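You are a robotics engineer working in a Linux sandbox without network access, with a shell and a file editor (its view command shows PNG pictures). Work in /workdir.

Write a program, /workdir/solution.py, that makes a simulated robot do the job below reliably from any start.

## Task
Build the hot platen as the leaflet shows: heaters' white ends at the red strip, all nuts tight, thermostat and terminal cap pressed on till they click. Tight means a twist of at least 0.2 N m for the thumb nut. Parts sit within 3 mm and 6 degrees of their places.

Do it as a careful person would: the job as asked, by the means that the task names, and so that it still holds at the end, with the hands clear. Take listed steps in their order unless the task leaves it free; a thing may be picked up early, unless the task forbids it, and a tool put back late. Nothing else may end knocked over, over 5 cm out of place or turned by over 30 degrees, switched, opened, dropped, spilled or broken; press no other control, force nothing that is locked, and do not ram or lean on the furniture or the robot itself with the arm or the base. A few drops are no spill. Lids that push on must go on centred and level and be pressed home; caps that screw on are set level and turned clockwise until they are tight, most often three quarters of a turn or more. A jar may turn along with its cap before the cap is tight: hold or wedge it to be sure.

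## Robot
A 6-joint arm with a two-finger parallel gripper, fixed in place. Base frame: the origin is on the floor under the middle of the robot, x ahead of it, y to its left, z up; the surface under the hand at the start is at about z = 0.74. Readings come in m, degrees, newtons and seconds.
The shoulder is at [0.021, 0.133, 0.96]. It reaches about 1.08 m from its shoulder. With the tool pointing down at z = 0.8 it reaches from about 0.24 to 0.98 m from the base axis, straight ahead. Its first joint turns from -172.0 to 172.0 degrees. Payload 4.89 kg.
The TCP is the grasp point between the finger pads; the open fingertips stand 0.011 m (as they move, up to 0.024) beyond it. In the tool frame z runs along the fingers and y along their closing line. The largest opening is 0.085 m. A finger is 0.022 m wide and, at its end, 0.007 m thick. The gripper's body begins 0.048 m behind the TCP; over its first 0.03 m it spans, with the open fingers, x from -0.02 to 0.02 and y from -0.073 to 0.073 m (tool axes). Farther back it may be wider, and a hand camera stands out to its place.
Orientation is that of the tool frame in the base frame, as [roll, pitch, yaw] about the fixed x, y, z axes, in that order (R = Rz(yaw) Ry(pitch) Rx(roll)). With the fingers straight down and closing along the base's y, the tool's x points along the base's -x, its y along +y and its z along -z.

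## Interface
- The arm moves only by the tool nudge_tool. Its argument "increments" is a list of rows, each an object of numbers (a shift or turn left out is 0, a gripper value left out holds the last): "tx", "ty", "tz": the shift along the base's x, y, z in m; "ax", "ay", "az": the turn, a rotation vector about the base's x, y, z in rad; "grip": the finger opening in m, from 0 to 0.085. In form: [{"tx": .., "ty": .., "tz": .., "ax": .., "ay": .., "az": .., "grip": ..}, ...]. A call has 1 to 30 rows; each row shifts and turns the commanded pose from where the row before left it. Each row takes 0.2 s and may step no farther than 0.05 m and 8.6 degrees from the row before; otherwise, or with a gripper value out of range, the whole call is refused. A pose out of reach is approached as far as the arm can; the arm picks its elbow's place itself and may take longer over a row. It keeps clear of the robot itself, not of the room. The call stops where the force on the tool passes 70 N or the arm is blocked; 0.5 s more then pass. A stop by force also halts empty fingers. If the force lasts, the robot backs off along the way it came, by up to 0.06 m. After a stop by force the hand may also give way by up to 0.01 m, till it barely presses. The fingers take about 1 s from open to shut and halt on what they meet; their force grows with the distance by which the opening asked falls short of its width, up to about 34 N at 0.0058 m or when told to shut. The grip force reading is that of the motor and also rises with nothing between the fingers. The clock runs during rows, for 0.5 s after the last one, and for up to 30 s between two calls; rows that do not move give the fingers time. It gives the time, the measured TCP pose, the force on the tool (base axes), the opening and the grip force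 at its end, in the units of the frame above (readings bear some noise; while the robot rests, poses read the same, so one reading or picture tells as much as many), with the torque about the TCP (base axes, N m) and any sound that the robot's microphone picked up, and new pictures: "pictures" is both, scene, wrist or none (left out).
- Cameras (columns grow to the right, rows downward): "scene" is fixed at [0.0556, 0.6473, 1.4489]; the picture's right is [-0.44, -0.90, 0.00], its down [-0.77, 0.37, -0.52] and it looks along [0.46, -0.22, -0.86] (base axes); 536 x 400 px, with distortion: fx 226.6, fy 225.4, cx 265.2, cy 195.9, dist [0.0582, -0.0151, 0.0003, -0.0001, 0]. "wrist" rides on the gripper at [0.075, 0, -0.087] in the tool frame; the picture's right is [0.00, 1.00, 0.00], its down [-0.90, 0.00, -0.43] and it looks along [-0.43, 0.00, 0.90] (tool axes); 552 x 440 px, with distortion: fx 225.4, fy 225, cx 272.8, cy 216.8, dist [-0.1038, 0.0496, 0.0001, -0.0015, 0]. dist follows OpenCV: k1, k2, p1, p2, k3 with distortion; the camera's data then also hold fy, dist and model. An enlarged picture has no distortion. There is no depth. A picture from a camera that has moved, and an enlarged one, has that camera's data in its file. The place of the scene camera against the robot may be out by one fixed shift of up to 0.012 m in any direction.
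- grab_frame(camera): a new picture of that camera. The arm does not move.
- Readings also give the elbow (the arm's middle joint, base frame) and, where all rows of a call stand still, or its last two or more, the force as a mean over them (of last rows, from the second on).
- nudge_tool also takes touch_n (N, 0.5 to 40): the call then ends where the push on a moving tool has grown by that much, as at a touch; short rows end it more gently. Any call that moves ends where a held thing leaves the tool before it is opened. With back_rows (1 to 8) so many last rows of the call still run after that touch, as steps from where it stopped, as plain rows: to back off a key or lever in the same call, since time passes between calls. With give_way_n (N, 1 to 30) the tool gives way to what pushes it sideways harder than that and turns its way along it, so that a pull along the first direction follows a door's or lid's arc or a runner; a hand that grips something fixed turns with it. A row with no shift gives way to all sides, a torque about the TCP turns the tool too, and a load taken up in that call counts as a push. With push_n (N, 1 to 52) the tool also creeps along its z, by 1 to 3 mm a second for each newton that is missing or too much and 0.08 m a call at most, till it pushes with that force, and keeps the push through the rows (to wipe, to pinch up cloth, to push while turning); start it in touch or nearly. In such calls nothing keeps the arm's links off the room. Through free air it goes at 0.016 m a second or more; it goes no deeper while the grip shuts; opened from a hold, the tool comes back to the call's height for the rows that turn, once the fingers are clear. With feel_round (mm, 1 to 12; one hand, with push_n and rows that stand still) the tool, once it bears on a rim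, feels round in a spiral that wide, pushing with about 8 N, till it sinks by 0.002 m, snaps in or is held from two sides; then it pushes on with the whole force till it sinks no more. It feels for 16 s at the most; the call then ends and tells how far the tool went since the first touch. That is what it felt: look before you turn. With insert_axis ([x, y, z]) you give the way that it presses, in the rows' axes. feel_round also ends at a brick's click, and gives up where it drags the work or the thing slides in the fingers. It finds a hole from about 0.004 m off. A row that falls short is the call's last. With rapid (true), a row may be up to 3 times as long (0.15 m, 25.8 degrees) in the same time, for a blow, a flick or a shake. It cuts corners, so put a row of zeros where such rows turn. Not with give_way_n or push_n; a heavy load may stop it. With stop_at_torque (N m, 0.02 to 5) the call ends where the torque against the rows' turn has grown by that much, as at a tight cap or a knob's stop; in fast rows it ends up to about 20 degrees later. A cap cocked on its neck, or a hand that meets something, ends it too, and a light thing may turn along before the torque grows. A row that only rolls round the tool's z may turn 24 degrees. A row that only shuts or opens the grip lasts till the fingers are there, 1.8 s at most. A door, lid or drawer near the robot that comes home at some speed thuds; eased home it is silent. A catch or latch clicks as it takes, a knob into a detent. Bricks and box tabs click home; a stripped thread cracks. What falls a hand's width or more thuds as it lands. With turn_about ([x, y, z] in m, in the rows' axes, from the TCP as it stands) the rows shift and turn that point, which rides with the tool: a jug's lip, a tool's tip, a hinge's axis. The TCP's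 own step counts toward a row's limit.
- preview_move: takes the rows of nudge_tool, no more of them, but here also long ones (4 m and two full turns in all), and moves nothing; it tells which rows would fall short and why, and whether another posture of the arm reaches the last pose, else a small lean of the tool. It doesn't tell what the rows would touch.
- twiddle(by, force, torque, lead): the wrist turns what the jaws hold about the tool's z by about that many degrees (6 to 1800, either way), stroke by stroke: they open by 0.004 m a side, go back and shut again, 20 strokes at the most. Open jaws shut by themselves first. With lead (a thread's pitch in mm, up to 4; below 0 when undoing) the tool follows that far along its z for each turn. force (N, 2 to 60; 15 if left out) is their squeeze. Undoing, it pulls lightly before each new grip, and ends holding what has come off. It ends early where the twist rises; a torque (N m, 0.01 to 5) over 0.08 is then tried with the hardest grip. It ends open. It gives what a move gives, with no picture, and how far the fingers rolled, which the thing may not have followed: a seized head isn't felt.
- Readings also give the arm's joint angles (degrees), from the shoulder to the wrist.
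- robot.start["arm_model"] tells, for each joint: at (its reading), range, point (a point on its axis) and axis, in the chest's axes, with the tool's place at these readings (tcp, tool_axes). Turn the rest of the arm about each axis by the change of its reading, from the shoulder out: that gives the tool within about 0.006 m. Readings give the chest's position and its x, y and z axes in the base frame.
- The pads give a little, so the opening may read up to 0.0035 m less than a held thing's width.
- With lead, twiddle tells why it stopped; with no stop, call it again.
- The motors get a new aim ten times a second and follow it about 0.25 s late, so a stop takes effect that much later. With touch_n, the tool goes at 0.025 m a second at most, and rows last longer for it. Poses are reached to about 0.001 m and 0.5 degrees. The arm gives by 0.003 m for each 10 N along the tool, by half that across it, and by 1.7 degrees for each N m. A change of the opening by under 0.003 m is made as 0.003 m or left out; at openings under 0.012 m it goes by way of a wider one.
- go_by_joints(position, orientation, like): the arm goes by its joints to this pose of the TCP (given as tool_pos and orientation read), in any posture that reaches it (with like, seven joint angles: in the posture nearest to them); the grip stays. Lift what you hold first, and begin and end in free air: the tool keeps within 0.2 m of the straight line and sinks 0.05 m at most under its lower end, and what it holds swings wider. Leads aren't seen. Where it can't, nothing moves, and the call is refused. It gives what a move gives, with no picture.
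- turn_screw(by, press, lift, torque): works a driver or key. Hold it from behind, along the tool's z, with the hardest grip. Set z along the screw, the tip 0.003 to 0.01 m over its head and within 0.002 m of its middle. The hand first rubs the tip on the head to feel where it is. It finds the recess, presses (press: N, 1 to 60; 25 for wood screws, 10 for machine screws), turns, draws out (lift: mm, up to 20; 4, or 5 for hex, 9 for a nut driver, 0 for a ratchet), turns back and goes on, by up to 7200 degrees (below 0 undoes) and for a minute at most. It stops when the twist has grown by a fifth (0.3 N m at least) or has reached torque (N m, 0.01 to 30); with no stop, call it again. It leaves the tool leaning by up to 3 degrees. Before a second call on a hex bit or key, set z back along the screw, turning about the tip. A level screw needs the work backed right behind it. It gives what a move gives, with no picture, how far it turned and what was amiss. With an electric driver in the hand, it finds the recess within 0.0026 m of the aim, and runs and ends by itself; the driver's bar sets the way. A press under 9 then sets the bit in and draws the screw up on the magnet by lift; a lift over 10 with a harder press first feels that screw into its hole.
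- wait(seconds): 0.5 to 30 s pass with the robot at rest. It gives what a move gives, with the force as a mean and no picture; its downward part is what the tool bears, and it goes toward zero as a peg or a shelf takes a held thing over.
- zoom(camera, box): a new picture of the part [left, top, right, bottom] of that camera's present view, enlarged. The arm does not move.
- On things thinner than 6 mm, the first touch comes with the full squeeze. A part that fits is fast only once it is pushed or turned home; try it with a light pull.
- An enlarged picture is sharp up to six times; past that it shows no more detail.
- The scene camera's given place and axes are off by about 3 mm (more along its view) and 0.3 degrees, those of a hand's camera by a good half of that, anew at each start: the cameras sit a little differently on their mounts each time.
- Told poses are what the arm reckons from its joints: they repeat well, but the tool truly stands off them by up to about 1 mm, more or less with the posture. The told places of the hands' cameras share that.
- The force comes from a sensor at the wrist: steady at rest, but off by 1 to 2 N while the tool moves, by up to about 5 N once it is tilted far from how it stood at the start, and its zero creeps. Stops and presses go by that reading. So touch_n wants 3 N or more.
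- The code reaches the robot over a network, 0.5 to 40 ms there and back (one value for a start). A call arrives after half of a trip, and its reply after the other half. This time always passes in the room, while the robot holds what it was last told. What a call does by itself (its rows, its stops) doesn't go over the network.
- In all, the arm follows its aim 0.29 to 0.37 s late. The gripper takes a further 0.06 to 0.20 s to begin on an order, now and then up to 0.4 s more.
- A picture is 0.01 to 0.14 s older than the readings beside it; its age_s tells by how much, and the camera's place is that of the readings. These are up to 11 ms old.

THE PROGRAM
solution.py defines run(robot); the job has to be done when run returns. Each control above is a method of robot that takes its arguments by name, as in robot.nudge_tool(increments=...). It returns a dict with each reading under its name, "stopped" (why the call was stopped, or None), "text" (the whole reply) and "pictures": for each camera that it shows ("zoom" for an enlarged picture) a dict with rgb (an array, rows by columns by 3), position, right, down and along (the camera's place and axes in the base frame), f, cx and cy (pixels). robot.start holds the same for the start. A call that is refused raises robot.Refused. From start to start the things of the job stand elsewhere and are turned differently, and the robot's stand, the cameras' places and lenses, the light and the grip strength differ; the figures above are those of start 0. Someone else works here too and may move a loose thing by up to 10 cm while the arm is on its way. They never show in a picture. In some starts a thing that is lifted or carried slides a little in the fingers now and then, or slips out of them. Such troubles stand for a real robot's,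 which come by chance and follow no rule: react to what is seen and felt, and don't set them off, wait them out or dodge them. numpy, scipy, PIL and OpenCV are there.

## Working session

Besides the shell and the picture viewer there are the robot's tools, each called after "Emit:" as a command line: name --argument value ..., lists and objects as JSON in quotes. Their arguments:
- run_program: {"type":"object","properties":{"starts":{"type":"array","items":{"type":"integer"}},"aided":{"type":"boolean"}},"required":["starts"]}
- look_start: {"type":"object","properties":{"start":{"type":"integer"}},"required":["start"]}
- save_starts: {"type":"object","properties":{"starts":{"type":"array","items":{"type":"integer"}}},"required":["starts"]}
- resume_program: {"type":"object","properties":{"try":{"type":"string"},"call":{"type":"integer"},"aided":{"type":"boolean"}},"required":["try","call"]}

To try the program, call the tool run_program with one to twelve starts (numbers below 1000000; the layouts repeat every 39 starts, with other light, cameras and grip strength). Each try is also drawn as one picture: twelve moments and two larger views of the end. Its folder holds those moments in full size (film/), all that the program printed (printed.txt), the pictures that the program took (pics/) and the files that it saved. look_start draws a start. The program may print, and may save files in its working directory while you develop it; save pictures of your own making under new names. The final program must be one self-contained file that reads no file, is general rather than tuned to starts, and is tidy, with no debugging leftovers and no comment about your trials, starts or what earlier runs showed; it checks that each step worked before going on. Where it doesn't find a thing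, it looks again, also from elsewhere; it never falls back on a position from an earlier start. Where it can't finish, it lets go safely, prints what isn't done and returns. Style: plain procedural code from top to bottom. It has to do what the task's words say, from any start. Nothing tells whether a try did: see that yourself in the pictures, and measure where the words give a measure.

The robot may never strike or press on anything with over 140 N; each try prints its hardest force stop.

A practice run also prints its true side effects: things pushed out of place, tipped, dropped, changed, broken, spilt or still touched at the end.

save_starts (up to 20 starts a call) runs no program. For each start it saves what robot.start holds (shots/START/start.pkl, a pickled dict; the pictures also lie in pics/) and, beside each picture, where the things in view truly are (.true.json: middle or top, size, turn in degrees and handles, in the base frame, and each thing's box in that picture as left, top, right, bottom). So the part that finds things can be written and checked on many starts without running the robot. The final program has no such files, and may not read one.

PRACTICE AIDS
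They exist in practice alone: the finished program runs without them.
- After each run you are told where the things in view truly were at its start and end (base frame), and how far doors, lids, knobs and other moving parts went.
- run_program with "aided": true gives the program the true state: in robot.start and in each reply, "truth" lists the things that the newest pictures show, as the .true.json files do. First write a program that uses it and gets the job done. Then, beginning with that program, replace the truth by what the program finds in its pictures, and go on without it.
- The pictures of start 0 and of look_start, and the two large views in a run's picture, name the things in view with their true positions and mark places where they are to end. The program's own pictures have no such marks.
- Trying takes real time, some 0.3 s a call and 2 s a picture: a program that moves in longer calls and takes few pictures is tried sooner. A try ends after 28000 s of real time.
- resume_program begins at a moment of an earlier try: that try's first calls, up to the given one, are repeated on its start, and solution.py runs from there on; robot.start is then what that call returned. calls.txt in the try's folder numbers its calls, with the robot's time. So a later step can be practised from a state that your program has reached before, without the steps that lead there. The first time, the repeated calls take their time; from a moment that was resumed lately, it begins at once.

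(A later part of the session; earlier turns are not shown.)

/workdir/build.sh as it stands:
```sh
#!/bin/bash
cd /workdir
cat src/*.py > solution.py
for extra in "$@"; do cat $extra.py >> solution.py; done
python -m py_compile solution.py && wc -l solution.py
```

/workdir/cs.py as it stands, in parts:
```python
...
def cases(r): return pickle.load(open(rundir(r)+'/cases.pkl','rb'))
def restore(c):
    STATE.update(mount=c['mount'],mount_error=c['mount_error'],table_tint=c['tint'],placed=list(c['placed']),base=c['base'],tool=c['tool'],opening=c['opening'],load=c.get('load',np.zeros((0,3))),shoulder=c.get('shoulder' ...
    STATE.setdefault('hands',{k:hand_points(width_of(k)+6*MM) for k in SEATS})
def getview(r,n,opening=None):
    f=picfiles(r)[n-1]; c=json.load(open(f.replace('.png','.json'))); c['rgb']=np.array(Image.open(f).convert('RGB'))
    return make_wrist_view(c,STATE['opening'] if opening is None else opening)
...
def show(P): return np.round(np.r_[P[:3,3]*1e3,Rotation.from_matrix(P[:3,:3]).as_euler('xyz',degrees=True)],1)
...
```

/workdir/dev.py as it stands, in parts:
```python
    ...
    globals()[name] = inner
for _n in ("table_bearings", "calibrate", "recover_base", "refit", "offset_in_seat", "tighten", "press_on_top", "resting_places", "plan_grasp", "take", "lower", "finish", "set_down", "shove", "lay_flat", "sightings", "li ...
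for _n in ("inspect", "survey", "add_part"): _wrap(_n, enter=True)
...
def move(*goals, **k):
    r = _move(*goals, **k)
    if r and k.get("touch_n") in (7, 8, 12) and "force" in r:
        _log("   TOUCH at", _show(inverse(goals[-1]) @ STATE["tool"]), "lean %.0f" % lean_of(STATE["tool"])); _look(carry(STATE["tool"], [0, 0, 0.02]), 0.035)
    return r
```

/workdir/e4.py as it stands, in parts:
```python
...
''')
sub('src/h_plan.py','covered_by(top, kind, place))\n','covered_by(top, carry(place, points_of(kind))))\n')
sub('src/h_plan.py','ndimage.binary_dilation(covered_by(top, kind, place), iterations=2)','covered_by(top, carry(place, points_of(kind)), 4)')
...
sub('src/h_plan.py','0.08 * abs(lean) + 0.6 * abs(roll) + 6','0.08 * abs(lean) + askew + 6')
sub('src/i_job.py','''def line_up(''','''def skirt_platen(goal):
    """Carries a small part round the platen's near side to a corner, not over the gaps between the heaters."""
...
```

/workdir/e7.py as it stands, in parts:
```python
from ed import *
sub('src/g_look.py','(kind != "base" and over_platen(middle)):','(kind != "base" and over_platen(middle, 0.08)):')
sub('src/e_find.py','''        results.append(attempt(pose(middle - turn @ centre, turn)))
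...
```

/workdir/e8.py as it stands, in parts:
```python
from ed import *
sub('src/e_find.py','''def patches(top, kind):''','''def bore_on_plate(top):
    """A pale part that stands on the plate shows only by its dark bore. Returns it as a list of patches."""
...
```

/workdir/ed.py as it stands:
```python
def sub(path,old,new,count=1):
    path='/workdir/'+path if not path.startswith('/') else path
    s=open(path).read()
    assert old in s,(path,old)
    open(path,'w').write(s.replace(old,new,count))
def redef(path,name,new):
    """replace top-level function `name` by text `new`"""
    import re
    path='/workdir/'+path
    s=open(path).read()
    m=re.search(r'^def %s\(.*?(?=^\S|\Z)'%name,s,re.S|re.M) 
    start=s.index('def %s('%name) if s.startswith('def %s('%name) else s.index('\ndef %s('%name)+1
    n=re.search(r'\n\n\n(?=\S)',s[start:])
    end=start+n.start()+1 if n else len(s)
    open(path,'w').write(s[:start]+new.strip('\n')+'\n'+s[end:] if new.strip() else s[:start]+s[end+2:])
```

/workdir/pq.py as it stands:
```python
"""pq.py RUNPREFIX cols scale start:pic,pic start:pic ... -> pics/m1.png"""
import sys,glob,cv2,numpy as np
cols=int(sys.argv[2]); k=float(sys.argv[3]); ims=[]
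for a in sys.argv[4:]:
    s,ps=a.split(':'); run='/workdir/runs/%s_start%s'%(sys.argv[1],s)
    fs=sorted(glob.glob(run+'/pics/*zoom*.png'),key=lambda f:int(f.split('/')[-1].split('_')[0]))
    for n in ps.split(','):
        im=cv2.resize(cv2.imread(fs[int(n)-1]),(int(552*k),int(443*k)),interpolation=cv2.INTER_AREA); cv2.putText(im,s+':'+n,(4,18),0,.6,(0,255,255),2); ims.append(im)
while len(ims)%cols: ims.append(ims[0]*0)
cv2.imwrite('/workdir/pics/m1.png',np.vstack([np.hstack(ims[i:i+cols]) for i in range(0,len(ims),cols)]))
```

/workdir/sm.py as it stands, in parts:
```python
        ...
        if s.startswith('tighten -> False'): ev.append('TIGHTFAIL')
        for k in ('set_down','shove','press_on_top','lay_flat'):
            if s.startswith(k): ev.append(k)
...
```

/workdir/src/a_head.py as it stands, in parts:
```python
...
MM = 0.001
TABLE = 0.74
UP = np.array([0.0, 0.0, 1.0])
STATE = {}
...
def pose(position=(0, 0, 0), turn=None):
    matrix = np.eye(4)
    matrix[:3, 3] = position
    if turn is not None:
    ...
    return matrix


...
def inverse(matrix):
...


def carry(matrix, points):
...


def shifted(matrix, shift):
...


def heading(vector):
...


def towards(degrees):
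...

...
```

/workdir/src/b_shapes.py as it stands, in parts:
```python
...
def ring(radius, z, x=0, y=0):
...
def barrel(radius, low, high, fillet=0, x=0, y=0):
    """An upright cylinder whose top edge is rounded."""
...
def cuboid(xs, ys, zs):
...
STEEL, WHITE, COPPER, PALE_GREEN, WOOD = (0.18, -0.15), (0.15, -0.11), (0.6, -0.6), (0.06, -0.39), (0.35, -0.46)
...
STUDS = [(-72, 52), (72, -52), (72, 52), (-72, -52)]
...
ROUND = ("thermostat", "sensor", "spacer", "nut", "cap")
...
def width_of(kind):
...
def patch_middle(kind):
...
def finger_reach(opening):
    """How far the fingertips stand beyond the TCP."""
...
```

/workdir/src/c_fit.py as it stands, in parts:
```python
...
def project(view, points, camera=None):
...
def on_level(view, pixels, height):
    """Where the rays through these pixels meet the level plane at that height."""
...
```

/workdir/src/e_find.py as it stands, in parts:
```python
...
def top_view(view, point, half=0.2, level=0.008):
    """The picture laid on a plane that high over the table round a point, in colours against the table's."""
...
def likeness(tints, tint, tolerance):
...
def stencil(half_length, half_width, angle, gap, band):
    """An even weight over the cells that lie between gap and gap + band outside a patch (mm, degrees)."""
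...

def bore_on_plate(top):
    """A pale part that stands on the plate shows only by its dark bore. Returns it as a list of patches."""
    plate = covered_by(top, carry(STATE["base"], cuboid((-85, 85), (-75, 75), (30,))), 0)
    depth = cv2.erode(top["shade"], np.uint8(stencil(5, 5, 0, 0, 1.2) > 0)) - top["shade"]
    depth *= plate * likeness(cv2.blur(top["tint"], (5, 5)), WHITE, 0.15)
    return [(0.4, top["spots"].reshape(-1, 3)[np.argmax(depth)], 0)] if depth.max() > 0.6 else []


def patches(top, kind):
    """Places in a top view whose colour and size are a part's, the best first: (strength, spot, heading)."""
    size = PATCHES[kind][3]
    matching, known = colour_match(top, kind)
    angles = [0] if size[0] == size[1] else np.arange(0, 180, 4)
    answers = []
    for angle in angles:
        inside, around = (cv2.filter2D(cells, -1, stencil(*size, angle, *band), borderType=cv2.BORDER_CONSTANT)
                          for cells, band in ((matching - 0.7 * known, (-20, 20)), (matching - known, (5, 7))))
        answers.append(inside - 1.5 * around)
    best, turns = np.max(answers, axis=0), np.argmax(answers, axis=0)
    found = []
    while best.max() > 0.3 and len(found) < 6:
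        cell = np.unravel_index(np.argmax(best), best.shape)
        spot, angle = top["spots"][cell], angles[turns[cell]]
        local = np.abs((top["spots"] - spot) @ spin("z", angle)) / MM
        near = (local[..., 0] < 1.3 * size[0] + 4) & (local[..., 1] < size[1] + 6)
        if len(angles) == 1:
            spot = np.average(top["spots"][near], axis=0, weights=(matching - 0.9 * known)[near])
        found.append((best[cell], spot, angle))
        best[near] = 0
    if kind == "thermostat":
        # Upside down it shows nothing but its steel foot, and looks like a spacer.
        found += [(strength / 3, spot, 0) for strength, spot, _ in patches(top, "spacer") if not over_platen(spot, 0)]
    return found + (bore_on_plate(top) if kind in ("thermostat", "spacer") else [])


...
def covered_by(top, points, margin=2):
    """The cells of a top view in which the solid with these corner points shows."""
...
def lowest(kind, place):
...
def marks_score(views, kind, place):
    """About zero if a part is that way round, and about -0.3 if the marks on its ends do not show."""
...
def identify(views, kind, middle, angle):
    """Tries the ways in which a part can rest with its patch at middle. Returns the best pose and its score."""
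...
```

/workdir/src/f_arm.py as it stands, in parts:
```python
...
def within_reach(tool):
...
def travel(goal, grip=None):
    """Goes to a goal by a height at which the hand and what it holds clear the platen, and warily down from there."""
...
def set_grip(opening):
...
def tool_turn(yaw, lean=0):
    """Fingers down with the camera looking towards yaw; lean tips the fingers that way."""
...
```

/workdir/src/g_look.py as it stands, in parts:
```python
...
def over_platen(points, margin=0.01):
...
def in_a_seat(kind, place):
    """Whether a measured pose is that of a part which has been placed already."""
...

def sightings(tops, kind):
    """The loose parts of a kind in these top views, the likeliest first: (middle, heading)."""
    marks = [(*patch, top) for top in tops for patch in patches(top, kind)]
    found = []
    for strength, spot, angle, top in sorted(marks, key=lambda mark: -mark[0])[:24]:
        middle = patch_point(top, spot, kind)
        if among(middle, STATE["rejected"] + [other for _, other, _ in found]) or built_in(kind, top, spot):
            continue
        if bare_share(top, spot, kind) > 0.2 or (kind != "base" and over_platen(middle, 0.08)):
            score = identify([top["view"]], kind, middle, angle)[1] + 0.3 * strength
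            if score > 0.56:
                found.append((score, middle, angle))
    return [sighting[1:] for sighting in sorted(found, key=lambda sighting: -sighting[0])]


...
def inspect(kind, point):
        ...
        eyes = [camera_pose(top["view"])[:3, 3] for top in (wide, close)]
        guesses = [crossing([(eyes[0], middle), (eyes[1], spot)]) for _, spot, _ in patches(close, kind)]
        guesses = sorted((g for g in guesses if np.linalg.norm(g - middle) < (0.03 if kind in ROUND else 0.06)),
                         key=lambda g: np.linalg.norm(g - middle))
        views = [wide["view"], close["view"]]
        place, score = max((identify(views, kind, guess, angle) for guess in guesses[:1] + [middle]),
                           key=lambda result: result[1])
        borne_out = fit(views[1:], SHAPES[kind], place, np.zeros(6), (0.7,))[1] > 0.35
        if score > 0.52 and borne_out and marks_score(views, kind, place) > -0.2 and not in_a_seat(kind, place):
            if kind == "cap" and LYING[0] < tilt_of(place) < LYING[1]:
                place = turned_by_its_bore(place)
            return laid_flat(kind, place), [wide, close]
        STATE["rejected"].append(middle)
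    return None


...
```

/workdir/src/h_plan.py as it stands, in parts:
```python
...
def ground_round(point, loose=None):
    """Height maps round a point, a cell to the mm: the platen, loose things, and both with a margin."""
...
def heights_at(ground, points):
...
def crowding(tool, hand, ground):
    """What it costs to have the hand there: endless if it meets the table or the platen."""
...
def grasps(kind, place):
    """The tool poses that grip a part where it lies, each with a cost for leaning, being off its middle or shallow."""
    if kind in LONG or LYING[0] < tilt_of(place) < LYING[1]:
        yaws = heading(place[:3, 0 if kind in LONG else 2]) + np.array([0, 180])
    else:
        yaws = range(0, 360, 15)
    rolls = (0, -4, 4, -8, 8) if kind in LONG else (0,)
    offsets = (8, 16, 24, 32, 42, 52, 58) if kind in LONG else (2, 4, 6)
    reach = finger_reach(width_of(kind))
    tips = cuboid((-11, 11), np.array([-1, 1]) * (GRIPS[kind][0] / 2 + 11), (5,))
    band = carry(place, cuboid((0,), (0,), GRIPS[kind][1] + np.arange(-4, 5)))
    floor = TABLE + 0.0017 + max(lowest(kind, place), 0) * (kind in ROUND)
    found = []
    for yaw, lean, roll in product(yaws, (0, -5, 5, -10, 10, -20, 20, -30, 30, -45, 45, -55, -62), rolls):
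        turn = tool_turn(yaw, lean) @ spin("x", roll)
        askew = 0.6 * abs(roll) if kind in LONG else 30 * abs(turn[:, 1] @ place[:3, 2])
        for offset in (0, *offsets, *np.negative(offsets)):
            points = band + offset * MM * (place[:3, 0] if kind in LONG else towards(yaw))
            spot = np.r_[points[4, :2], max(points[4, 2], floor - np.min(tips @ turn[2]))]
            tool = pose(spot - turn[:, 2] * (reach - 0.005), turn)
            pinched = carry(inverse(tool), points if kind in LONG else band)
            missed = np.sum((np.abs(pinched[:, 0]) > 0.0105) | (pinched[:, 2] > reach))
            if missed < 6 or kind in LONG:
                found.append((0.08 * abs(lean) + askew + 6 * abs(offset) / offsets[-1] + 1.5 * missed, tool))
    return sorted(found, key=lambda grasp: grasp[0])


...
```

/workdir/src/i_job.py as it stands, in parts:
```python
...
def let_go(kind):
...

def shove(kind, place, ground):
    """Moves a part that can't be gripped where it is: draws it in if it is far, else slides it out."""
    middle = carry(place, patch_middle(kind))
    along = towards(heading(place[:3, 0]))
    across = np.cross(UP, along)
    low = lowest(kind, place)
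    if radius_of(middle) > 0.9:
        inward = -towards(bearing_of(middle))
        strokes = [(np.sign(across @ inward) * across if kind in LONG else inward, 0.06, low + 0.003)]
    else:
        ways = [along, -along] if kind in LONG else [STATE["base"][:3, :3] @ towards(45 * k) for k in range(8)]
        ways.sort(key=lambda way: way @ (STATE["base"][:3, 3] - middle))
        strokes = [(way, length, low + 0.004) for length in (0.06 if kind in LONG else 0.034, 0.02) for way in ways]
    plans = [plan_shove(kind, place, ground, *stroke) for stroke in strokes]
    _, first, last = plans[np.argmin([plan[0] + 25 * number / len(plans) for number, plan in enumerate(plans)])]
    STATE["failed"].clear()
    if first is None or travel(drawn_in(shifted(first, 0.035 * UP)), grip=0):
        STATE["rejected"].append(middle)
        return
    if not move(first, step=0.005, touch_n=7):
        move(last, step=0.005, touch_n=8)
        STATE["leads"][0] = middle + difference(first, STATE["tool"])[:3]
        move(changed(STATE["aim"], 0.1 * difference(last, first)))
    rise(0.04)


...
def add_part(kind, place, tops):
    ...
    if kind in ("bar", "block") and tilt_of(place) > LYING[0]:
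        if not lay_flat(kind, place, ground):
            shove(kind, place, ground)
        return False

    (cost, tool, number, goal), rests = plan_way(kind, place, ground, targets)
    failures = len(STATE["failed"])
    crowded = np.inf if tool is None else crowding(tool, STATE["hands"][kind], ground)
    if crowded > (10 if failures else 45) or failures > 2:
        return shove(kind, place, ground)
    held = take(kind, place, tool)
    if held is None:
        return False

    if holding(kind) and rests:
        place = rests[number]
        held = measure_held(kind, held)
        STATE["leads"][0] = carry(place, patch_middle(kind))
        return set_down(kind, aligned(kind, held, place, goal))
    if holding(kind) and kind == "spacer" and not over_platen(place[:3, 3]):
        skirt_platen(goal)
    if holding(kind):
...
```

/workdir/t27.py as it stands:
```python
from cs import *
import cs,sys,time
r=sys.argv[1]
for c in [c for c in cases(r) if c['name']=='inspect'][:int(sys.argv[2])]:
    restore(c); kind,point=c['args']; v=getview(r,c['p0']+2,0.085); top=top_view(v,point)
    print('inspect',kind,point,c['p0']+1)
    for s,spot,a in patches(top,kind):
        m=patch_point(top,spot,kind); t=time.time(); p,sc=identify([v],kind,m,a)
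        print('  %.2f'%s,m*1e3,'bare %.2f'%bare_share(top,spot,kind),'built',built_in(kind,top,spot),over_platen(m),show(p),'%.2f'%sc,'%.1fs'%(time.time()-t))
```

```bash
cd /workdir && python sm.py 034 300; grep -v drift runs/034_start7/log.txt | head -24 | cut -c1-160;  python pq.py 034 3 0.8 7:2,3,4,5,6,7
```

```text
== 034_start7 947 c228 p113 END 13 | [('spacer', 1), ('cover', 1), ('nut', 4), ('cap', 1)]
   676s p4 spacer NO: cinf cinf shove
   742s p31 spacer NO: n7 n8 n9 n10 n11 SURVEY@p11 n28 cinf cinf shove
   804s p56 spacer NO: n34 n35 n36 n37 SURVEY@p37 cinf cinf shove
   870s p83 spacer NO: n59 n60 n62 n63 n64 SURVEY@p64 cinf cinf shove
   941s p111 spacer NO: n86 n87 n88 n90 n91 n92 SURVEY@p92 cinf cinf shove
   668 c2 p0   . wait {'seconds': 0.5} [510.1 434.9 861.4] F [0.1, -0.8, -0.2] [-0.16, -0.88, -0.12] 0.0215   
   668 c2 p0 sightings () spacer -> () 
   668 c2 p0 > inspect spacer [452 413 752]
   670 c4 p1  sightings ({}) spacer -> (([520 503 762],0),([496 420 762],0),([395 522 762],0)) 
   672 c6 p2  sightings ({}) spacer -> () 
   674 c8 p3  identify ([497.3 415.6 751.9 3.6 85.3 49.7],0.365)
   674 c8 p3  identify ([ 494. 418.4 761.7 169.6 90. -144.9],0.321)
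   676 c10 p4  identify ([517.7 501.3 755.6 -0.2 -0.3 0. ],0.77)
   676 c10 p4  identify ([517.7 501.2 755.4 -0.2 -0.3 0. ],0.772)
   676 c10 p4 inspect  -> ([517.7 501.2 755.4 -0.2 -0.3 0. ],({},{})) 
   676 c10 p4 > add_part spacer [517.7 501.2 755.4 -0.2 -0.3 0. ] ({},{})
   676 c10 p4  plan_grasp  -> (inf,None,None,None) 
   679 c12 p5  resting_places  -> (([619.7 595.2 742. 0. 0. 137.6],[619.7 595.2 742. 0. 0. -42.4],[ 624.9 590.5 750. -137.6 90.  0. ],[614.6 599.9 750. 42.4 90.
   679 c12 p5  plan_grasp  -> (inf,None,None,None) 
   679 c12 p5  shove  -> None 
   679 c12 p5 add_part  -> None 
   683 c14 p6 recover_base  -> True 
   683 c14 p6 recover_base [-0.5 0.6 0. 0. 0. -0.3] best 0.58 of 3
   683 c14 p6 > inspect spacer [518 501 762]
   685 c16 p7  sightings ({}) spacer -> () 
   685 c16 p7 inspect  -> None 
   685 c16 p7 > inspect spacer [496 523 739]
   687 c18 p8  sightings ({}) spacer -> () 
   687 c18 p8 inspect  -> None 
```

View /workdir/pics/m1.png

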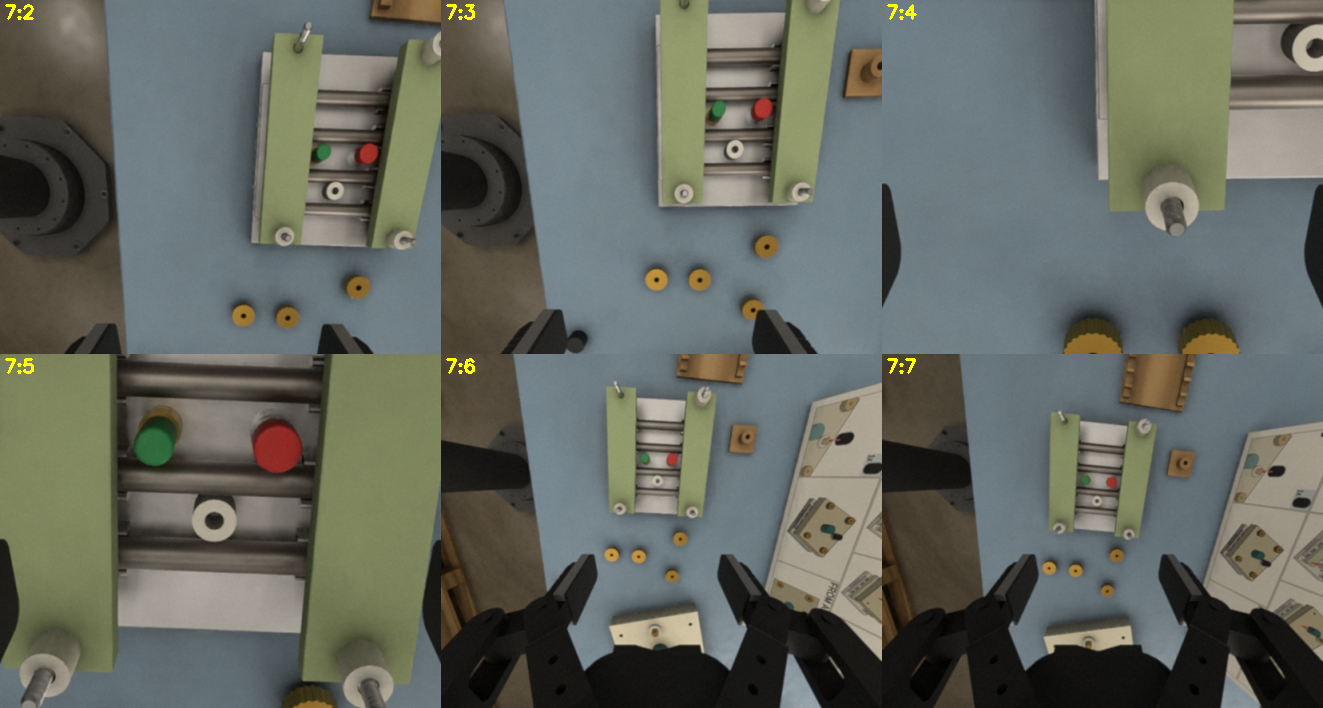

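```bash
cd /workdir && cat > e9.py <<'EOF'
from ed import *
sub('src/h_plan.py','''    return sorted(found, key=lambda grasp: grasp[0])''','''    if kind in ROUND and over_platen(place[:3, 3], 0) and lowest(kind, place) < 0.022:
        # Between the heaters only a part's top stands out, and the fingers get deepest if they close along the gap.
        spot = np.r_[band[4, :2], TABLE + 0.0276 + reach]
        found += [(25 + abs(offset) + 8 * abs(towards(yaw) @ STATE["base"][:3, 1]),
                   pose(spot + offset * MM * towards(yaw), tool_turn(yaw))) for yaw, offset in product(yaws, (0, -4, 4))]
    return sorted(found, key=lambda grasp: grasp[0])''')
EOF
python e9.py; python mkres.py 022_start7 135
```

```text
1816 solution.py
call 436 spacer [0.452 0.413 0.752]
```

Emit:
resume_program --try "022_start7" --call 436

```text
start 7: the program ran to its end; ended at 765 s after 76 calls; force stops 0; side effects: platen spacer1 on the floor; picture: runs/035_start7/film.png
truly, at the start (base frame, m): cartridge heater middle [0.283, 0.771, 0.746], turned -54.0 degrees; cartridge heater middle [0.396, 0.728, 0.758], turned -47.0 degrees; cartridge heater middle [0.421, 0.702, 0.758], turned -47.0 degrees; cartridge heater middle [0.486, 0.712, 0.757], turned -49.0 degrees; heat sensor middle [0.664, 0.496, 0.754], turned 61.0 degrees; copper clamp bar middle [0.308, 0.542, 0.745], turned -48.0 degrees; insulating block middle [0.146, 0.742, 0.746], turned -166.0 degrees; copper clamp bar middle [0.276, 0.652, 0.745], turned -45.0 degrees; insulating block middle [0.414, 0.9, 0.746], turned 96.0 degrees; platen cover middle [0.776, 0.275, 0.767], turned 59.0 degrees; white spacer middle [0.551, 0.404, 0.747], turned 37.0 degrees; white spacer middle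 [0.514, 0.667, 0.747], turned -15.0 degrees; white spacer middle [0.453, 0.414, 0.747], turned -19.0 degrees; white spacer middle [0.632, 0.536, 0.747], turned 62.0 degrees; safety thermostat middle [0.611, 0.611, 0.749], turned -71.0 degrees; terminal cap middle [0.544, 0.218, 0.749], turned -69.0 degrees
truly, at the end (base frame, m): cartridge heater middle [0.482, 0.535, 0.762], turned -45.0 degrees; cartridge heater middle [0.529, 0.488, 0.762], turned -45.0 degrees; cartridge heater middle [0.507, 0.51, 0.762], turned -45.0 degrees; cartridge heater middle [0.461, 0.557, 0.762], turned -45.0 degrees; heat sensor middle [0.481, 0.509, 0.771], turned 77.0 degrees; insulating block middle [0.459, 0.487, 0.785], turned 135.0 degrees; insulating block middle [0.533, 0.56, 0.785], turned 135.0 degrees; platen cover middle [0.776, 0.275, 0.767], turned 59.0 degrees; white spacer middle [0.481, 0.611, 0.798], turned 97.0 degrees; white spacer middle [0.51, 0.436, 0.798], turned -79.0 degrees; white spacer middle [0.583, 0.509, 0.798], turned 46.0 degrees; safety thermostat middle [0.509, 0.537, 0.775], turned -72.0 degrees; terminal cap middle [0.544, 0.218, 0.749], turned -69.0 degrees; thumb nut middle [0.558, 0.349, 0.747], turned 66.0 degrees; thumb nut middle [0.668, 0.403, 0.747], turned -31.0 degrees; thumb nut middle [0.595, 0.384, 0.747], turned -55.0 degrees
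[('spacer', 1), ('cover', 1), ('nut', 4), ('cap', 1)]
```

```bash
cd /workdir && python sm.py 035 300; grep -v drift runs/035_start7/log.txt | sed -n 10,40p | cut -c1-160; python mkres.py 022_start11 132
```

```text
== 035_start7 765 c76 p33 END 13 | [('spacer', 1), ('cover', 1), ('nut', 4), ('cap', 1)]
   677s p4 spacer NO: c28.1 c27.8 THUD@c20 LEFT THE@c20 THUD@c21
  end: spacer n8 n9 n10 n11 n12 SURVEY@p12 n29 n30 n32 n33
   677 c10 p4 inspect  -> ([517.8 501.2 755.5 -0.2 -0.3 0. ],({},{})) 
   677 c10 p4 > add_part spacer [517.8 501.2 755.5 -0.2 -0.3 0. ] ({},{})
   677 c10 p4  plan_grasp  -> (28.1,[517.7 501.2 792. 180. 0. 135. ],0,[ 408. 537.5 826.9 -180. -0.3 -135.1]) 
   679 c12 p5  resting_places  -> (([619.8 595.2 742. 0. 0. 137.6],[619.8 595.2 742. 0. 0. -42.4],[ 624.9 590.4 750. -137.6 90.  0. ],[614.6 599.9 750. 42.4 90.
   679 c12 p5  plan_grasp  -> (27.8,[517.7 501.2 792. 180. 0. 135. ],0,[ 619.9 595.3 778.5 -180. -0.3 -147.4]) 
   685 c16 p6   refit  -> ([518. 501.2 755.6 -0.2 -0.3 0.1],0.707) 
   690 c19 p6  take  -> [ 0.4 -0. 36.7 180. -0.7 0. ] 
   695 c20 p6     . nudge_tool {} [407.7 537.1 883.8] F [0.2, -0.9, -0.9] [0.21, -0.9, -0.68] 0.0 thud  stopped in row 17: the held thing left the tool; the com
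   695 c20 p6  line_up  -> ([ 0.4 -0. 36.7 180. -0.7 0. ],None) 
   696 c21 p6    . nudge_tool {} [407.7 537.1 883.8] F [0.3, -1.0, -0.7] [0.34, -0.87, -0.65] 0.0221 thud, thud, thud, thud  
   698 c22 p6 add_part  -> None 
   701 c24 p7 recover_base  -> True 
   701 c24 p7 recover_base [-0.4 -0. 0. 0. -0. -0.1] best 0.61 of 3
   701 c24 p7 > inspect spacer [408 537 740]
   704 c26 p8  sightings ({}) spacer -> () 
   704 c26 p8 inspect  -> None 
   704 c26 p8 > inspect spacer [496 523 739]
   706 c28 p9  sightings ({}) spacer -> () 
   706 c28 p9 inspect  -> None 
   706 c28 p9 > inspect spacer [520 503 762]
   708 c30 p10  sightings ({}) spacer -> () 
   708 c30 p10 inspect  -> None 
   708 c30 p10 > inspect spacer [395 522 762]
   710 c32 p11  sightings ({}) spacer -> () 
   710 c32 p11 inspect  -> None 
   710 c32 p11 > inspect spacer [495 523 739]
   712 c34 p12  sightings ({}) spacer -> () 
   712 c34 p12 inspect  -> None 
   712 c34 p12 > survey (0.6,0.92) -3
   750 c66 p28 survey  -> None 
   750 c66 p28 sightings ({},{},{},{},{},{}) spacer -> (([601 513 762],0),([504 419 764],0),([389 529 768],0)) 
1816 solution.py
call 424 spacer [0.533 0.671 0.752]
```

```bash
cd /workdir && cat > e10.py <<'EOF'
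from ed import *
s=open('/workdir/src/h_plan.py').read()
a=s.index('    if kind in ROUND and over_platen(place[:3, 3], 0)'); b=s.index('    return sorted(found, key=lambda grasp')
open('/workdir/src/h_plan.py','w').write(s[:a]+s[b:])
sub('src/i_job.py','''def shove(kind, place, ground):''','''def pick_out(kind, place, ground):
    """Pinches the top of a part that lies between the heaters, and sets it on the plate's bare end."""
    middle = carry(inverse(STATE["base"]) @ place, patch_middle(kind))
    spot = carry(STATE["base"], [*middle[:2], 0.028 + finger_reach(width_of(kind))])
    tools = [pose(spot + aside * MM * towards(yaw), tool_turn(yaw))
             for yaw in heading(STATE["base"][:3, 0]) + np.array([0, 180, 90, -90]) for aside in (0, -4, 4, -7, 7)]
    tools = [tool for tool in tools if within_reach(tool) and crowding(tool, STATE["hands"][kind], ground) < np.inf]
    if not tools or travel(shifted(tools[0], 0.006 * UP), grip=width_of(kind) + 6 * MM):
        return False
    move(shifted(tools[0], -0.004 * UP), step=0.001, touch_n=4)
    set_grip(0)
    gripped = STATE["opening"] > 6 * MM
    if gripped:
        way = STATE["base"][:3, :2] @ ([np.sign(middle[0]) * 0.072, 0] - middle[:2])
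        start = STATE["aim"]
        lifted = shifted(start, 0.016 * UP)
        move(lifted, shifted(lifted, way), shifted(start, way), step=0.005, touch_n=6)
    let_go(kind)
    return gripped


def shove(kind, place, ground):''')
sub('src/i_job.py','''    if crowded > (10 if failures else 45) or failures > 2:
        return shove(kind, place, ground)
''','''    if crowded > (10 if failures else 45) or failures > 2:
        among_heaters = kind in ROUND and over_platen(place[:3, 3], -0.035) and lowest(kind, place) < 0.024
        if not (among_heaters and pick_out(kind, place, ground)):
            shove(kind, place, ground)
        return False
''')
EOF
python e10.py; python mkres.py 022_start7 135
```

```text
1835 solution.py
call 436 spacer [0.452 0.413 0.752]
```

Emit:
resume_program --try "022_start7" --call 436

```text
start 7: the program ran to its end; ended at 733 s after 51 calls; force stops 0; side effects: none; picture: runs/036_start7/film.png
truly, at the start (base frame, m): cartridge heater middle [0.283, 0.771, 0.746], turned -54.0 degrees; cartridge heater middle [0.396, 0.728, 0.758], turned -47.0 degrees; cartridge heater middle [0.421, 0.702, 0.758], turned -47.0 degrees; cartridge heater middle [0.486, 0.712, 0.757], turned -49.0 degrees; heat sensor middle [0.664, 0.496, 0.754], turned 61.0 degrees; copper clamp bar middle [0.308, 0.542, 0.745], turned -48.0 degrees; insulating block middle [0.146, 0.742, 0.746], turned -166.0 degrees; copper clamp bar middle [0.276, 0.652, 0.745], turned -45.0 degrees; insulating block middle [0.414, 0.9, 0.746], turned 96.0 degrees; platen cover middle [0.776, 0.275, 0.767], turned 59.0 degrees; white spacer middle [0.551, 0.404, 0.747], turned 37.0 degrees; white spacer middle [0.514, 0.667, 0.747],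 turned -15.0 degrees; white spacer middle [0.453, 0.414, 0.747], turned -19.0 degrees; white spacer middle [0.632, 0.536, 0.747], turned 62.0 degrees; safety thermostat middle [0.611, 0.611, 0.749], turned -71.0 degrees; terminal cap middle [0.544, 0.218, 0.749], turned -69.0 degrees
truly, at the end (base frame, m): cartridge heater middle [0.482, 0.535, 0.762], turned -45.0 degrees; cartridge heater middle [0.528, 0.488, 0.762], turned -45.0 degrees; cartridge heater middle [0.509, 0.512, 0.762], turned -45.0 degrees; cartridge heater middle [0.461, 0.557, 0.762], turned -45.0 degrees; heat sensor middle [0.481, 0.509, 0.771], turned 77.0 degrees; insulating block middle [0.459, 0.487, 0.785], turned 135.0 degrees; insulating block middle [0.533, 0.56, 0.785], turned 135.0 degrees; platen cover middle [0.776, 0.275, 0.767], turned 59.0 degrees; white spacer middle [0.481, 0.611, 0.798], turned 97.0 degrees; white spacer middle [0.408, 0.537, 0.798], turned 127.0 degrees; white spacer middle [0.51, 0.436, 0.798], turned -79.0 degrees; white spacer middle [0.583, 0.509, 0.798], turned 46.0 degrees; safety thermostat middle [0.509, 0.537, 0.775], turned -72.0 degrees; terminal cap middle [0.544, 0.218, 0.749], turned -69.0 degrees; thumb nut middle [0.558, 0.349, 0.747], turned 66.0 degrees; thumb nut middle [0.668, 0.403, 0.747], turned -31.0 degrees
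[('cover', 1), ('nut', 4), ('cap', 1)]
```

```bash
cd /workdir && sed -i 's/"lay_flat", "sightings"/"lay_flat", "pick_out", "skirt_platen", "sightings"/' dev.py && sed -i "s/'press_on_top','lay_flat'/'press_on_top','lay_flat','pick_out'/" sm.py; python sm.py 036 300; grep -v drift runs/036_start7/log.txt | sed -n 10,30p | cut -c1-160; python mkres.py 022_start11 132
```

```text
== 036_start7 732 c51 p18 END 14 | [('cover', 1), ('nut', 4), ('cap', 1)]
   676s p4 spacer NO: cinf cinf
   676 c10 p4 inspect  -> ([517.8 501.2 755.4 -0.2 -0.3 0. ],({},{})) 
   676 c10 p4 > add_part spacer [517.8 501.2 755.4 -0.2 -0.3 0. ] ({},{})
   676 c10 p4  plan_grasp  -> (inf,None,None,None) 
   679 c12 p5  resting_places  -> (([619.8 595.2 742. 0. 0. 137.6],[619.8 595.2 742. 0. 0. -42.4],[ 625. 590.5 750. -137.6 90.  0. ],[614.7 599.9 750. 42.4 90. 
   679 c12 p5  plan_grasp  -> (inf,None,None,None) 
   689 c16 p5    . nudge_tool {'touch_n': 4} [518.5 501.6 791.2] F [-0.1, -0.4, 0.5]  0.0211   stopped in row 10: the force on the tool changed by as much as wa
   697 c20 p5 add_part  -> False 
   699 c22 p6 recover_base  -> True 
   699 c22 p6 recover_base [-0.6 -0.2 0. 0. 0. -0.1] best 0.61 of 3
   699 c22 p6 > inspect spacer [518 501 762]
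   701 c24 p7  sightings ({}) spacer -> (([548 473 762],0)) 
   703 c26 p8  sightings ({}) spacer -> (([546 473 762],0)) 
   705 c28 p9  identify ([546.6 472.8 756.6 -0.3 -0.4 0. ],0.783)
   705 c28 p9  identify ([546.7 472.8 756.5 -0.3 -0.4 0. ],0.784)
   705 c28 p9 inspect  -> ([546.7 472.8 756.5 -0.3 -0.4 0. ],({},{})) 
   705 c28 p9 > add_part spacer [546.7 472.8 756.5 -0.3 -0.4 0. ] ({},{})
   705 c28 p9  plan_grasp  -> (3.22,[546.6 472.8 783.9 180. 0. 165. ],0,[407.5 537.8 817.9 180. -0.5 179.8]) 
   711 c32 p10   refit  -> ([546.3 473. 756.5 -0.3 -0.4 0.1],0.662) 
   717 c35 p10  take  -> [ 0.5 0. 27.6 180. -0.4 0. ] 
   719 c37 p11   measure_held [ 0.1 0.2 27.6 -180. -0.3 0. ] d[-0.5 -0.2 0. 0. -0.1 -0. ] best 0.55 of 4
   719 c38 p12   track_base [ 0.2 -0.4 0. -0. -0. 0.1] best 0.77 of 1
1835 solution.py
call 424 spacer [0.533 0.671 0.752]
```

Emit:
resume_program --try "022_start11" --call 424

```text
start 11: the program ran to its end; ended at 725 s after 52 calls; force stops 0; side effects: none; picture: runs/037_start11/film.png
truly, at the start (base frame, m): cartridge heater middle [0.337, 0.757, 0.758], turned -4.0 degrees; cartridge heater middle [0.405, 0.663, 0.758], turned -64.0 degrees; cartridge heater middle [0.421, 0.631, 0.758], turned -64.0 degrees; cartridge heater middle [0.437, 0.599, 0.758], turned -64.0 degrees; heat sensor middle [0.432, 0.445, 0.754], turned -48.0 degrees; copper clamp bar middle [0.348, 0.462, 0.745], turned 132.0 degrees; insulating block middle [0.309, 0.752, 0.746], turned -155.0 degrees; copper clamp bar middle [0.183, 0.679, 0.745], turned 142.0 degrees; insulating block middle [0.245, 0.876, 0.746], turned 79.0 degrees; platen cover middle [0.788, 0.201, 0.767], turned 46.0 degrees; white spacer middle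 [0.562, 0.312, 0.747], turned -174.0 degrees; white spacer middle [0.68, 0.413, 0.747], turned -58.0 degrees; safety thermostat middle [0.671, 0.567, 0.749], turned -29.0 degrees; terminal cap middle [0.587, 0.267, 0.749], turned -66.0 degrees; thumb nut middle [0.443, 0.359, 0.747], turned -66.0 degrees; thumb nut middle [0.521, 0.347, 0.747], turned -36.0 degrees
truly, at the end (base frame, m): cartridge heater middle [0.542, 0.474, 0.762], turned -45.0 degrees; cartridge heater middle [0.517, 0.499, 0.762], turned -45.0 degrees; cartridge heater middle [0.564, 0.454, 0.762], turned -45.0 degrees; cartridge heater middle [0.495, 0.521, 0.762], turned -45.0 degrees; heat sensor middle [0.529, 0.483, 0.762], turned 167.0 degrees; insulating block middle [0.567, 0.525, 0.785], turned 135.0 degrees; insulating block middle [0.494, 0.451, 0.785], turned -45.0 degrees; platen cover middle [0.788, 0.201, 0.767], turned 46.0 degrees; white spacer middle [0.516, 0.575, 0.798], turned 176.0 degrees; white spacer middle [0.51, 0.513, 0.763], turned 145.0 degrees; white spacer middle [0.544, 0.4, 0.798], turned -116.0 degrees; white spacer middle [0.618, 0.474, 0.798], turned -57.0 degrees; safety thermostat middle [0.544, 0.502, 0.775], turned -29.0 degrees; terminal cap middle [0.587, 0.267, 0.749], turned -66.0 degrees; thumb nut middle [0.443, 0.359, 0.747], turned -66.0 degrees; thumb nut middle [0.521, 0.347, 0.747], turned -36.0 degrees
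[('spacer', 1), ('cover', 1), ('nut', 4), ('cap', 1)]
```

```bash
cd /workdir && python sm.py 037 300; grep -v drift runs/037_start11/log.txt | head -20 | cut -c1-160;  python pq.py 037 3 0.7 11:2,3,4,5,6,7
```

```text
== 037_start11 725 c52 p25 END 13 | [('spacer', 1), ('cover', 1), ('nut', 4), ('cap', 1)]
  end: spacer n3 n4 SURVEY@p4 n23 n24 n25
   660 c2 p0   . wait {'seconds': 0.5} [542.9 400.6 861.8] F [0.5, 0.8, -0.4] [0.57, 0.46, -0.51] 0.022   
   660 c2 p0 sightings () spacer -> () 
   660 c2 p0 > inspect spacer [533 671 752]
   663 c4 p1  sightings ({}) spacer -> (([520 592 762],0)) 
   665 c6 p2  sightings ({}) spacer -> (([446 507 826],0),([580 777 752],0),([707 635 752],0)) 
   667 c8 p3  identify ([517.8 584.8 757.5 -2.3 87.7 42.3],0.506)
   667 c8 p3  identify ([517.7 584.9 757.8 8.4 87. 53.1],0.5)
   667 c8 p3 inspect  -> None 
   667 c8 p3 > inspect spacer [530 488 740]
   670 c10 p4  sightings ({}) spacer -> () 
   670 c10 p4 inspect  -> None 
   670 c10 p4 > survey (0.6,0.92) -3
   711 c42 p20 survey  -> None 
   711 c42 p20 sightings ({},{},{},{},{},{}) spacer -> (([849 148 752],0),([636 479 774],0)) 
   711 c42 p20 > inspect spacer [849 148 752]
   715 c44 p21  sightings ({}) spacer -> (([671 193 752],0)) 
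   717 c46 p22  sightings ({}) spacer -> (([798 315 752],0)) 
   720 c48 p23  identify ([675.6 192. 747.4 -0.1 -0. 0. ],0.229)
   720 c48 p23  identify ([675.5 192.2 747.1 -0. 0. -0. ],0.228)
   720 c48 p23 inspect  -> None 
```

View /workdir/pics/m1.png

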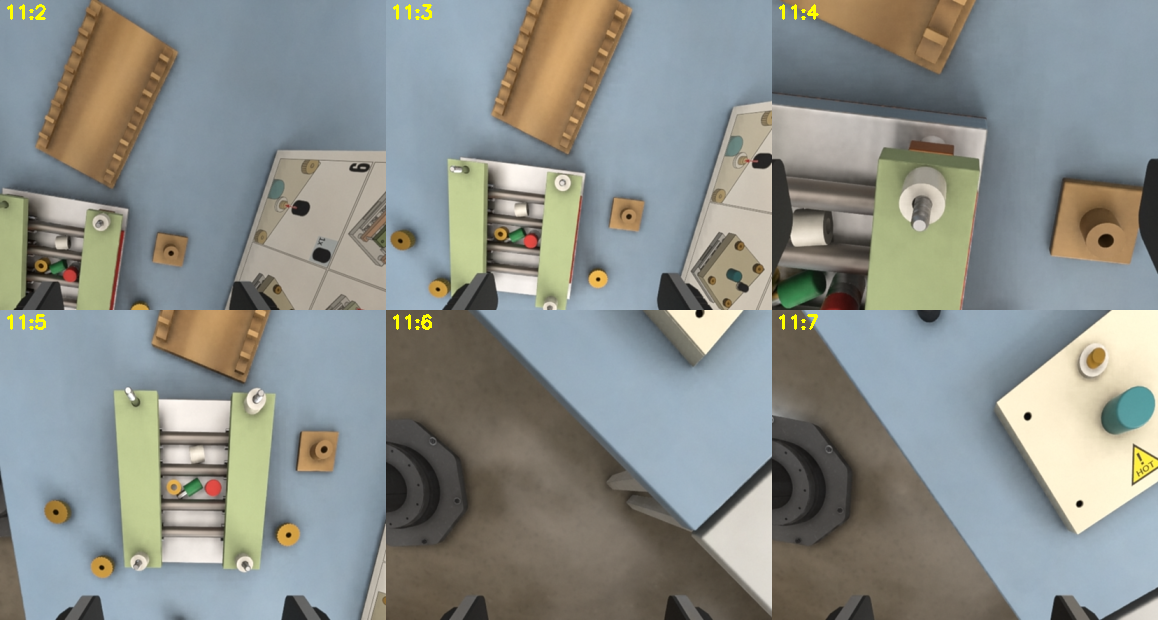

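```bash
cd /workdir && cat > e11.py <<'EOF'
from ed import *
redef('src/e_find.py','bore_on_plate','''
def pale_on_plate(top):
    """Patches for a pale part on the plate, which shows only by its dark bore or as the brightest between heaters."""
    plate, gaps = (covered_by(top, carry(STATE["base"], cuboid((-x, x), (-y, y), (30,))), 0)
                   for x, y in ((85, 75), (40, 26)))
    pale = likeness(cv2.blur(top["tint"], (5, 5)), WHITE, 0.15)
    bore = cv2.erode(top["shade"], np.uint8(stencil(5, 5, 0, 0, 1.2) > 0)) - top["shade"]
    cues = bore * pale * plate, np.exp(cv2.blur(top["shade"], (7, 7))) * (pale > 0.5) * gaps
    return [(0.3, top["spots"].reshape(-1, 3)[np.argmax(cue)], 0) for cue in cues if cue.max() > 0.6]
''')
sub('src/e_find.py','bore_on_plate(top) if','pale_on_plate(top) if')
sub('src/g_look.py','''def sightings(tops, kind):''','''def buried(kind, place):
    """Whether a pose would have a small part inside or under what has been built."""
    middle = carry(place, patch_middle(kind))
    return kind in ROUND and np.min(heights_at(ground_round(middle), middle + ring(7, 0))[:, 0]) > middle[2] - TABLE


def sightings(tops, kind):''')
sub('src/g_look.py','''            score = identify([top["view"]], kind, middle, angle)[1] + 0.3 * strength
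            if score > 0.56:
                found.append((score, middle, angle))''','''            place, score = identify([top["view"]], kind, middle, angle)
            if score + 0.3 * strength > 0.56 and not buried(kind, place):
                found.append((score + 0.3 * strength, middle, angle))''')
sub('src/g_look.py','''        if score > 0.52 and borne_out and marks_score(views, kind, place) > -0.2 and not in_a_seat(kind, place):''','''        loose = not in_a_seat(kind, place) and not buried(kind, place)
        if score > 0.52 and borne_out and loose and marks_score(views, kind, place) > -0.2:''')
EOF
python e11.py; python t27.py 037_start11 6
```

```text
inspect spacer [0.53 0.67 0.75] 1
  0.93 [514.49 581.05 826.  ] bare 0.25 built True True [514.7 580.9 818.4   0.   -0.   -0. ] 0.34 0.1s
  0.87 [559.16 490.42 776.  ] bare 0.00 built False True [558.8 489.9 769.    0.    0.    0. ] 0.13 0.1s
  0.63 [519.61 591.62 762.  ] bare 0.61 built False True [520.3 591.8 754.9  -0.1   0.   -0. ] 0.37 0.1s
  0.54 [427.91 502.92 762.  ] bare 0.50 built False True [431.2 501.2 755.    0.1   0.    0. ] 0.21 0.1s
  0.45 [701.29 633.55 752.  ] bare 0.99 built False False [703.1 634.8 746.2  -0.    0.   -0. ] 0.34 0.1s
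  0.45 [672.25 675.61 752.  ] bare 0.50 built False False [672.3 675.9 744.8  -0.   -0.    0. ] 0.09 0.1s
  0.30 [506.95 507.7  762.  ] bare 0.00 built False True [505.9 507.8 754.8   0.   -0.   -0. ] 0.17 0.1s
inspect spacer [0.53 0.49 0.74] 4
  0.98 [542.56 406.45 822.  ] bare 0.57 built True True [541.4 407.9 813.3   0.1  -0.   -0. ] 0.41 0.1s
  0.96 [611.36 474.12 820.  ] bare 0.61 built True True [611.1 474.9 808.2   0.1   0.2   0. ] 0.54 0.1s
  0.96 [516.29 568.96 820.  ] bare 0.47 built True True [516.9 569.3 808.   -0.3  -0.1   0. ] 0.49 0.1s
  0.58 [446.49 501.41 826.  ] bare 0.65 built False True [ 441.6  492.2  825.5  179.1   89.3 -145.6] 0.35 0.1s
  0.42 [458.1  522.41 762.  ] bare 0.35 built False True [458.9 521.2 754.5   0.    0.    0. ] 0.17 0.1s
  0.40 [564.39 417.69 762.  ] bare 0.34 built False True [563.4 417.7 755.   -0.   -0.    0. ] 0.16 0.1s
  0.30 [611.32 474.01 818.  ] bare 0.60 built True True [612.2 474.5 805.    0.1   0.3   0. ] 0.69 0.1s
  0.30 [497.32 501.3  762.  ] bare 0.00 built False True [497.2 501.9 755.1  -0.   -0.    0. ] 0.11 0.1s
inspect spacer [0.85 0.15 0.75] 21
  0.58 [894.6   -8.77 752.  ] bare 0.55 built False False [893.9  -9.  745.    0.   -0.   -0. ] 0.09 0.1s
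  0.56 [1037.15  133.09  752.  ] bare 0.53 built False False [1036.9  133.5  744.8   -0.    -0.     0. ] 0.07 0.1s
  0.48 [1036.29   32.18  752.  ] bare 0.00 built False False [1036.2   32.2  745.    -0.    -0.     0. ] 0.00 0.1s
  0.42 [842.93 148.02 752.  ] bare 0.44 built False False [841.5 147.3 744.9  -0.   -0.    0. ] 0.12 0.1s
  0.37 [954.29   4.67 752.  ] bare 0.00 built False False [954.7   4.9 745.1  -0.    0.   -0. ] 0.07 0.1s
  0.36 [671.42 193.39 752.  ] bare 0.53 built False False [677.5 187.2 751.3   1.9  89.6 138.1] 0.45 0.1s
inspect spacer [0.64 0.48 0.77] 24
  0.77 [549.07 403.31 814.  ] bare 0.46 built True True [549.4 405.  806.9  -0.1   0.   -0. ] 0.47 0.1s
  0.77 [823.94 504.65 752.  ] bare 0.65 built False False [823.3 505.  744.8  -0.   -0.    0. ] 0.14 0.1s
  0.77 [619.14 474.04 826.  ] bare 0.44 built True True [618.6 474.2 816.9  -0.   -0.    0. ] 0.41 0.1s
  0.61 [802.11 528.66 752.  ] bare 0.47 built False False [802.4 527.4 745.2   0.1  -0.   -0. ] 0.17 0.1s
  0.60 [784.23 548.35 752.  ] bare 0.43 built False False [782.4 549.9 744.5  -0.   -0.    0. ] 0.19 0.1s
  0.55 [678.23 667.04 752.  ] bare 0.63 built False False [683.2 662.5 753.2 176.   89.4 -56. ] 0.28 0.1s
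  0.30 [550.34 462.04 762.  ] bare 0.00 built False True [550.7 461.  755.4   0.    0.    0. ] 0.10 0.1s
inspect spacer [0.53 0.49 0.74] 25
  0.98 [542.55 406.3  822.  ] bare 0.56 built True True [541.4 406.8 811.4   0.2   0.    0. ] 0.46 0.1s
  0.97 [516.06 569.5  818.  ] bare 0.48 built True True [516.6 569.8 806.   -0.3  -0.1   0. ] 0.54 0.1s
  0.97 [611.12 473.93 820.  ] bare 0.61 built True True [611.  474.6 808.9   0.1   0.1   0. ] 0.55 0.1s
  0.57 [446.45 501.44 826.  ] bare 0.65 built False True [ 441.5  492.   825.6  179.1   89.2 -143.7] 0.29 0.1s
  0.44 [719.15 610.61 752.  ] bare 1.00 built False False [720.  611.5 745.9  -0.    0.   -0. ] 0.13 0.1s
  0.41 [458.05 522.25 762.  ] bare 0.35 built False True [458.8 520.6 754.3   0.    0.    0. ] 0.16 0.1s
  0.30 [497.33 501.32 762.  ] bare 0.00 built False True [497.2 501.8 755.   -0.   -0.    0. ] 0.12 0.1s
```

```bash
cd /workdir && cat > t29.py <<'EOF'
from cs import *
c=[c for c in cases('037_start11') if c['name']=='inspect'][1]
restore(c); kind,point=c['args']; v=getview('037_start11',c['p0']+2,0.085); top=top_view(v,point)
for p in ([.510,.513,.77],[.497,.501,.762],[.49,.54,.756]):
    s=on_level(v,project(v,np.array(p)),TABLE+.008); i=np.unravel_index(np.argmin(np.linalg.norm(top['spots']-s,axis=2)),top['shade'].shape)
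    print(p,top['shade'][i],cv2.blur(top['shade'],(7,7))[i],cv2.blur(top['shade'],(3,3))[i],top['tint'][i])
p,sc=identify([v],'spacer',np.array([.510,.513,.764]),0); print(show(p),sc)
EOF
python t29.py
```

```text
[0.51, 0.513, 0.77] 0.3837242 0.22041248 0.36149728 [ 0.14 -0.15]
[0.497, 0.501, 0.762] 0.34286737 0.28442264 0.33668226 [ 0.14 -0.11]
[0.49, 0.54, 0.756] 0.34423876 0.33817822 0.34315225 [ 0.14 -0.11]
[ 505.1  507.4  764.  -177.8   89.1 -122.2] 0.5177861261367798
```

```bash
cd /workdir && cat > e12.py <<'EOF'
from ed import *
redef('src/e_find.py','pale_on_plate','''
def bore_on_plate(top):
    """A pale part that stands on the plate shows only by its dark bore. Returns it as a list of patches."""
    plate = covered_by(top, carry(STATE["base"], cuboid((-85, 85), (-75, 75), (30,))), 0)
    for x, y in STUDS:
        plate &= ~covered_by(top, carry(STATE["base"], barrel(3, 30, 78, 0, x, y)))
    depth = cv2.erode(top["shade"], np.uint8(stencil(5, 5, 0, 0, 1.2) > 0)) - top["shade"]
    depth *= plate * likeness(cv2.blur(top["tint"], (5, 5)), WHITE, 0.15)
    return [(0.4, top["spots"].reshape(-1, 3)[np.argmax(depth)], 0)] if depth.max() > 0.6 else []
''')
sub('src/e_find.py','pale_on_plate(top) if','bore_on_plate(top) if')
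EOF
python e12.py; python sm.py 021_start12 200 | sed -n 1,14p;  python mkres.py 021_start12 85
```

```text
== 021_start12 812 c477 p122 END 6 | Not done: bar (2), block (2), spacer (4), cover (1), nut (4), cap (1)
   192s p43 heater NO: [DROP table]
   255s p54 thermostat NO: refit 0.00337@p55 TAKEFAIL@p55
   275s p59 thermostat NO: THUD@c184 [DROP table]
   345s p70 sensor NO: THUD@c234 [DROP table]
   408s p81 bar NO: [DROP table]
   438s p85 bar NO: <tilt89 z8> lay_flat
   467s p88 bar NO: <tilt89 z8> lay_flat
   496s p91 bar NO: <tilt89 z9> lay_flat
   525s p94 bar NO: <tilt89 z9> lay_flat
   555s p97 bar NO: <tilt89 z8> lay_flat
   584s p100 bar NO: <tilt89 z9> lay_flat
   613s p103 bar NO: <tilt89 z9> lay_flat
   642s p106 bar NO: <tilt89 z8> lay_flat
1844 solution.py
call 281 bar [0.385 0.593 0.74 ]
```

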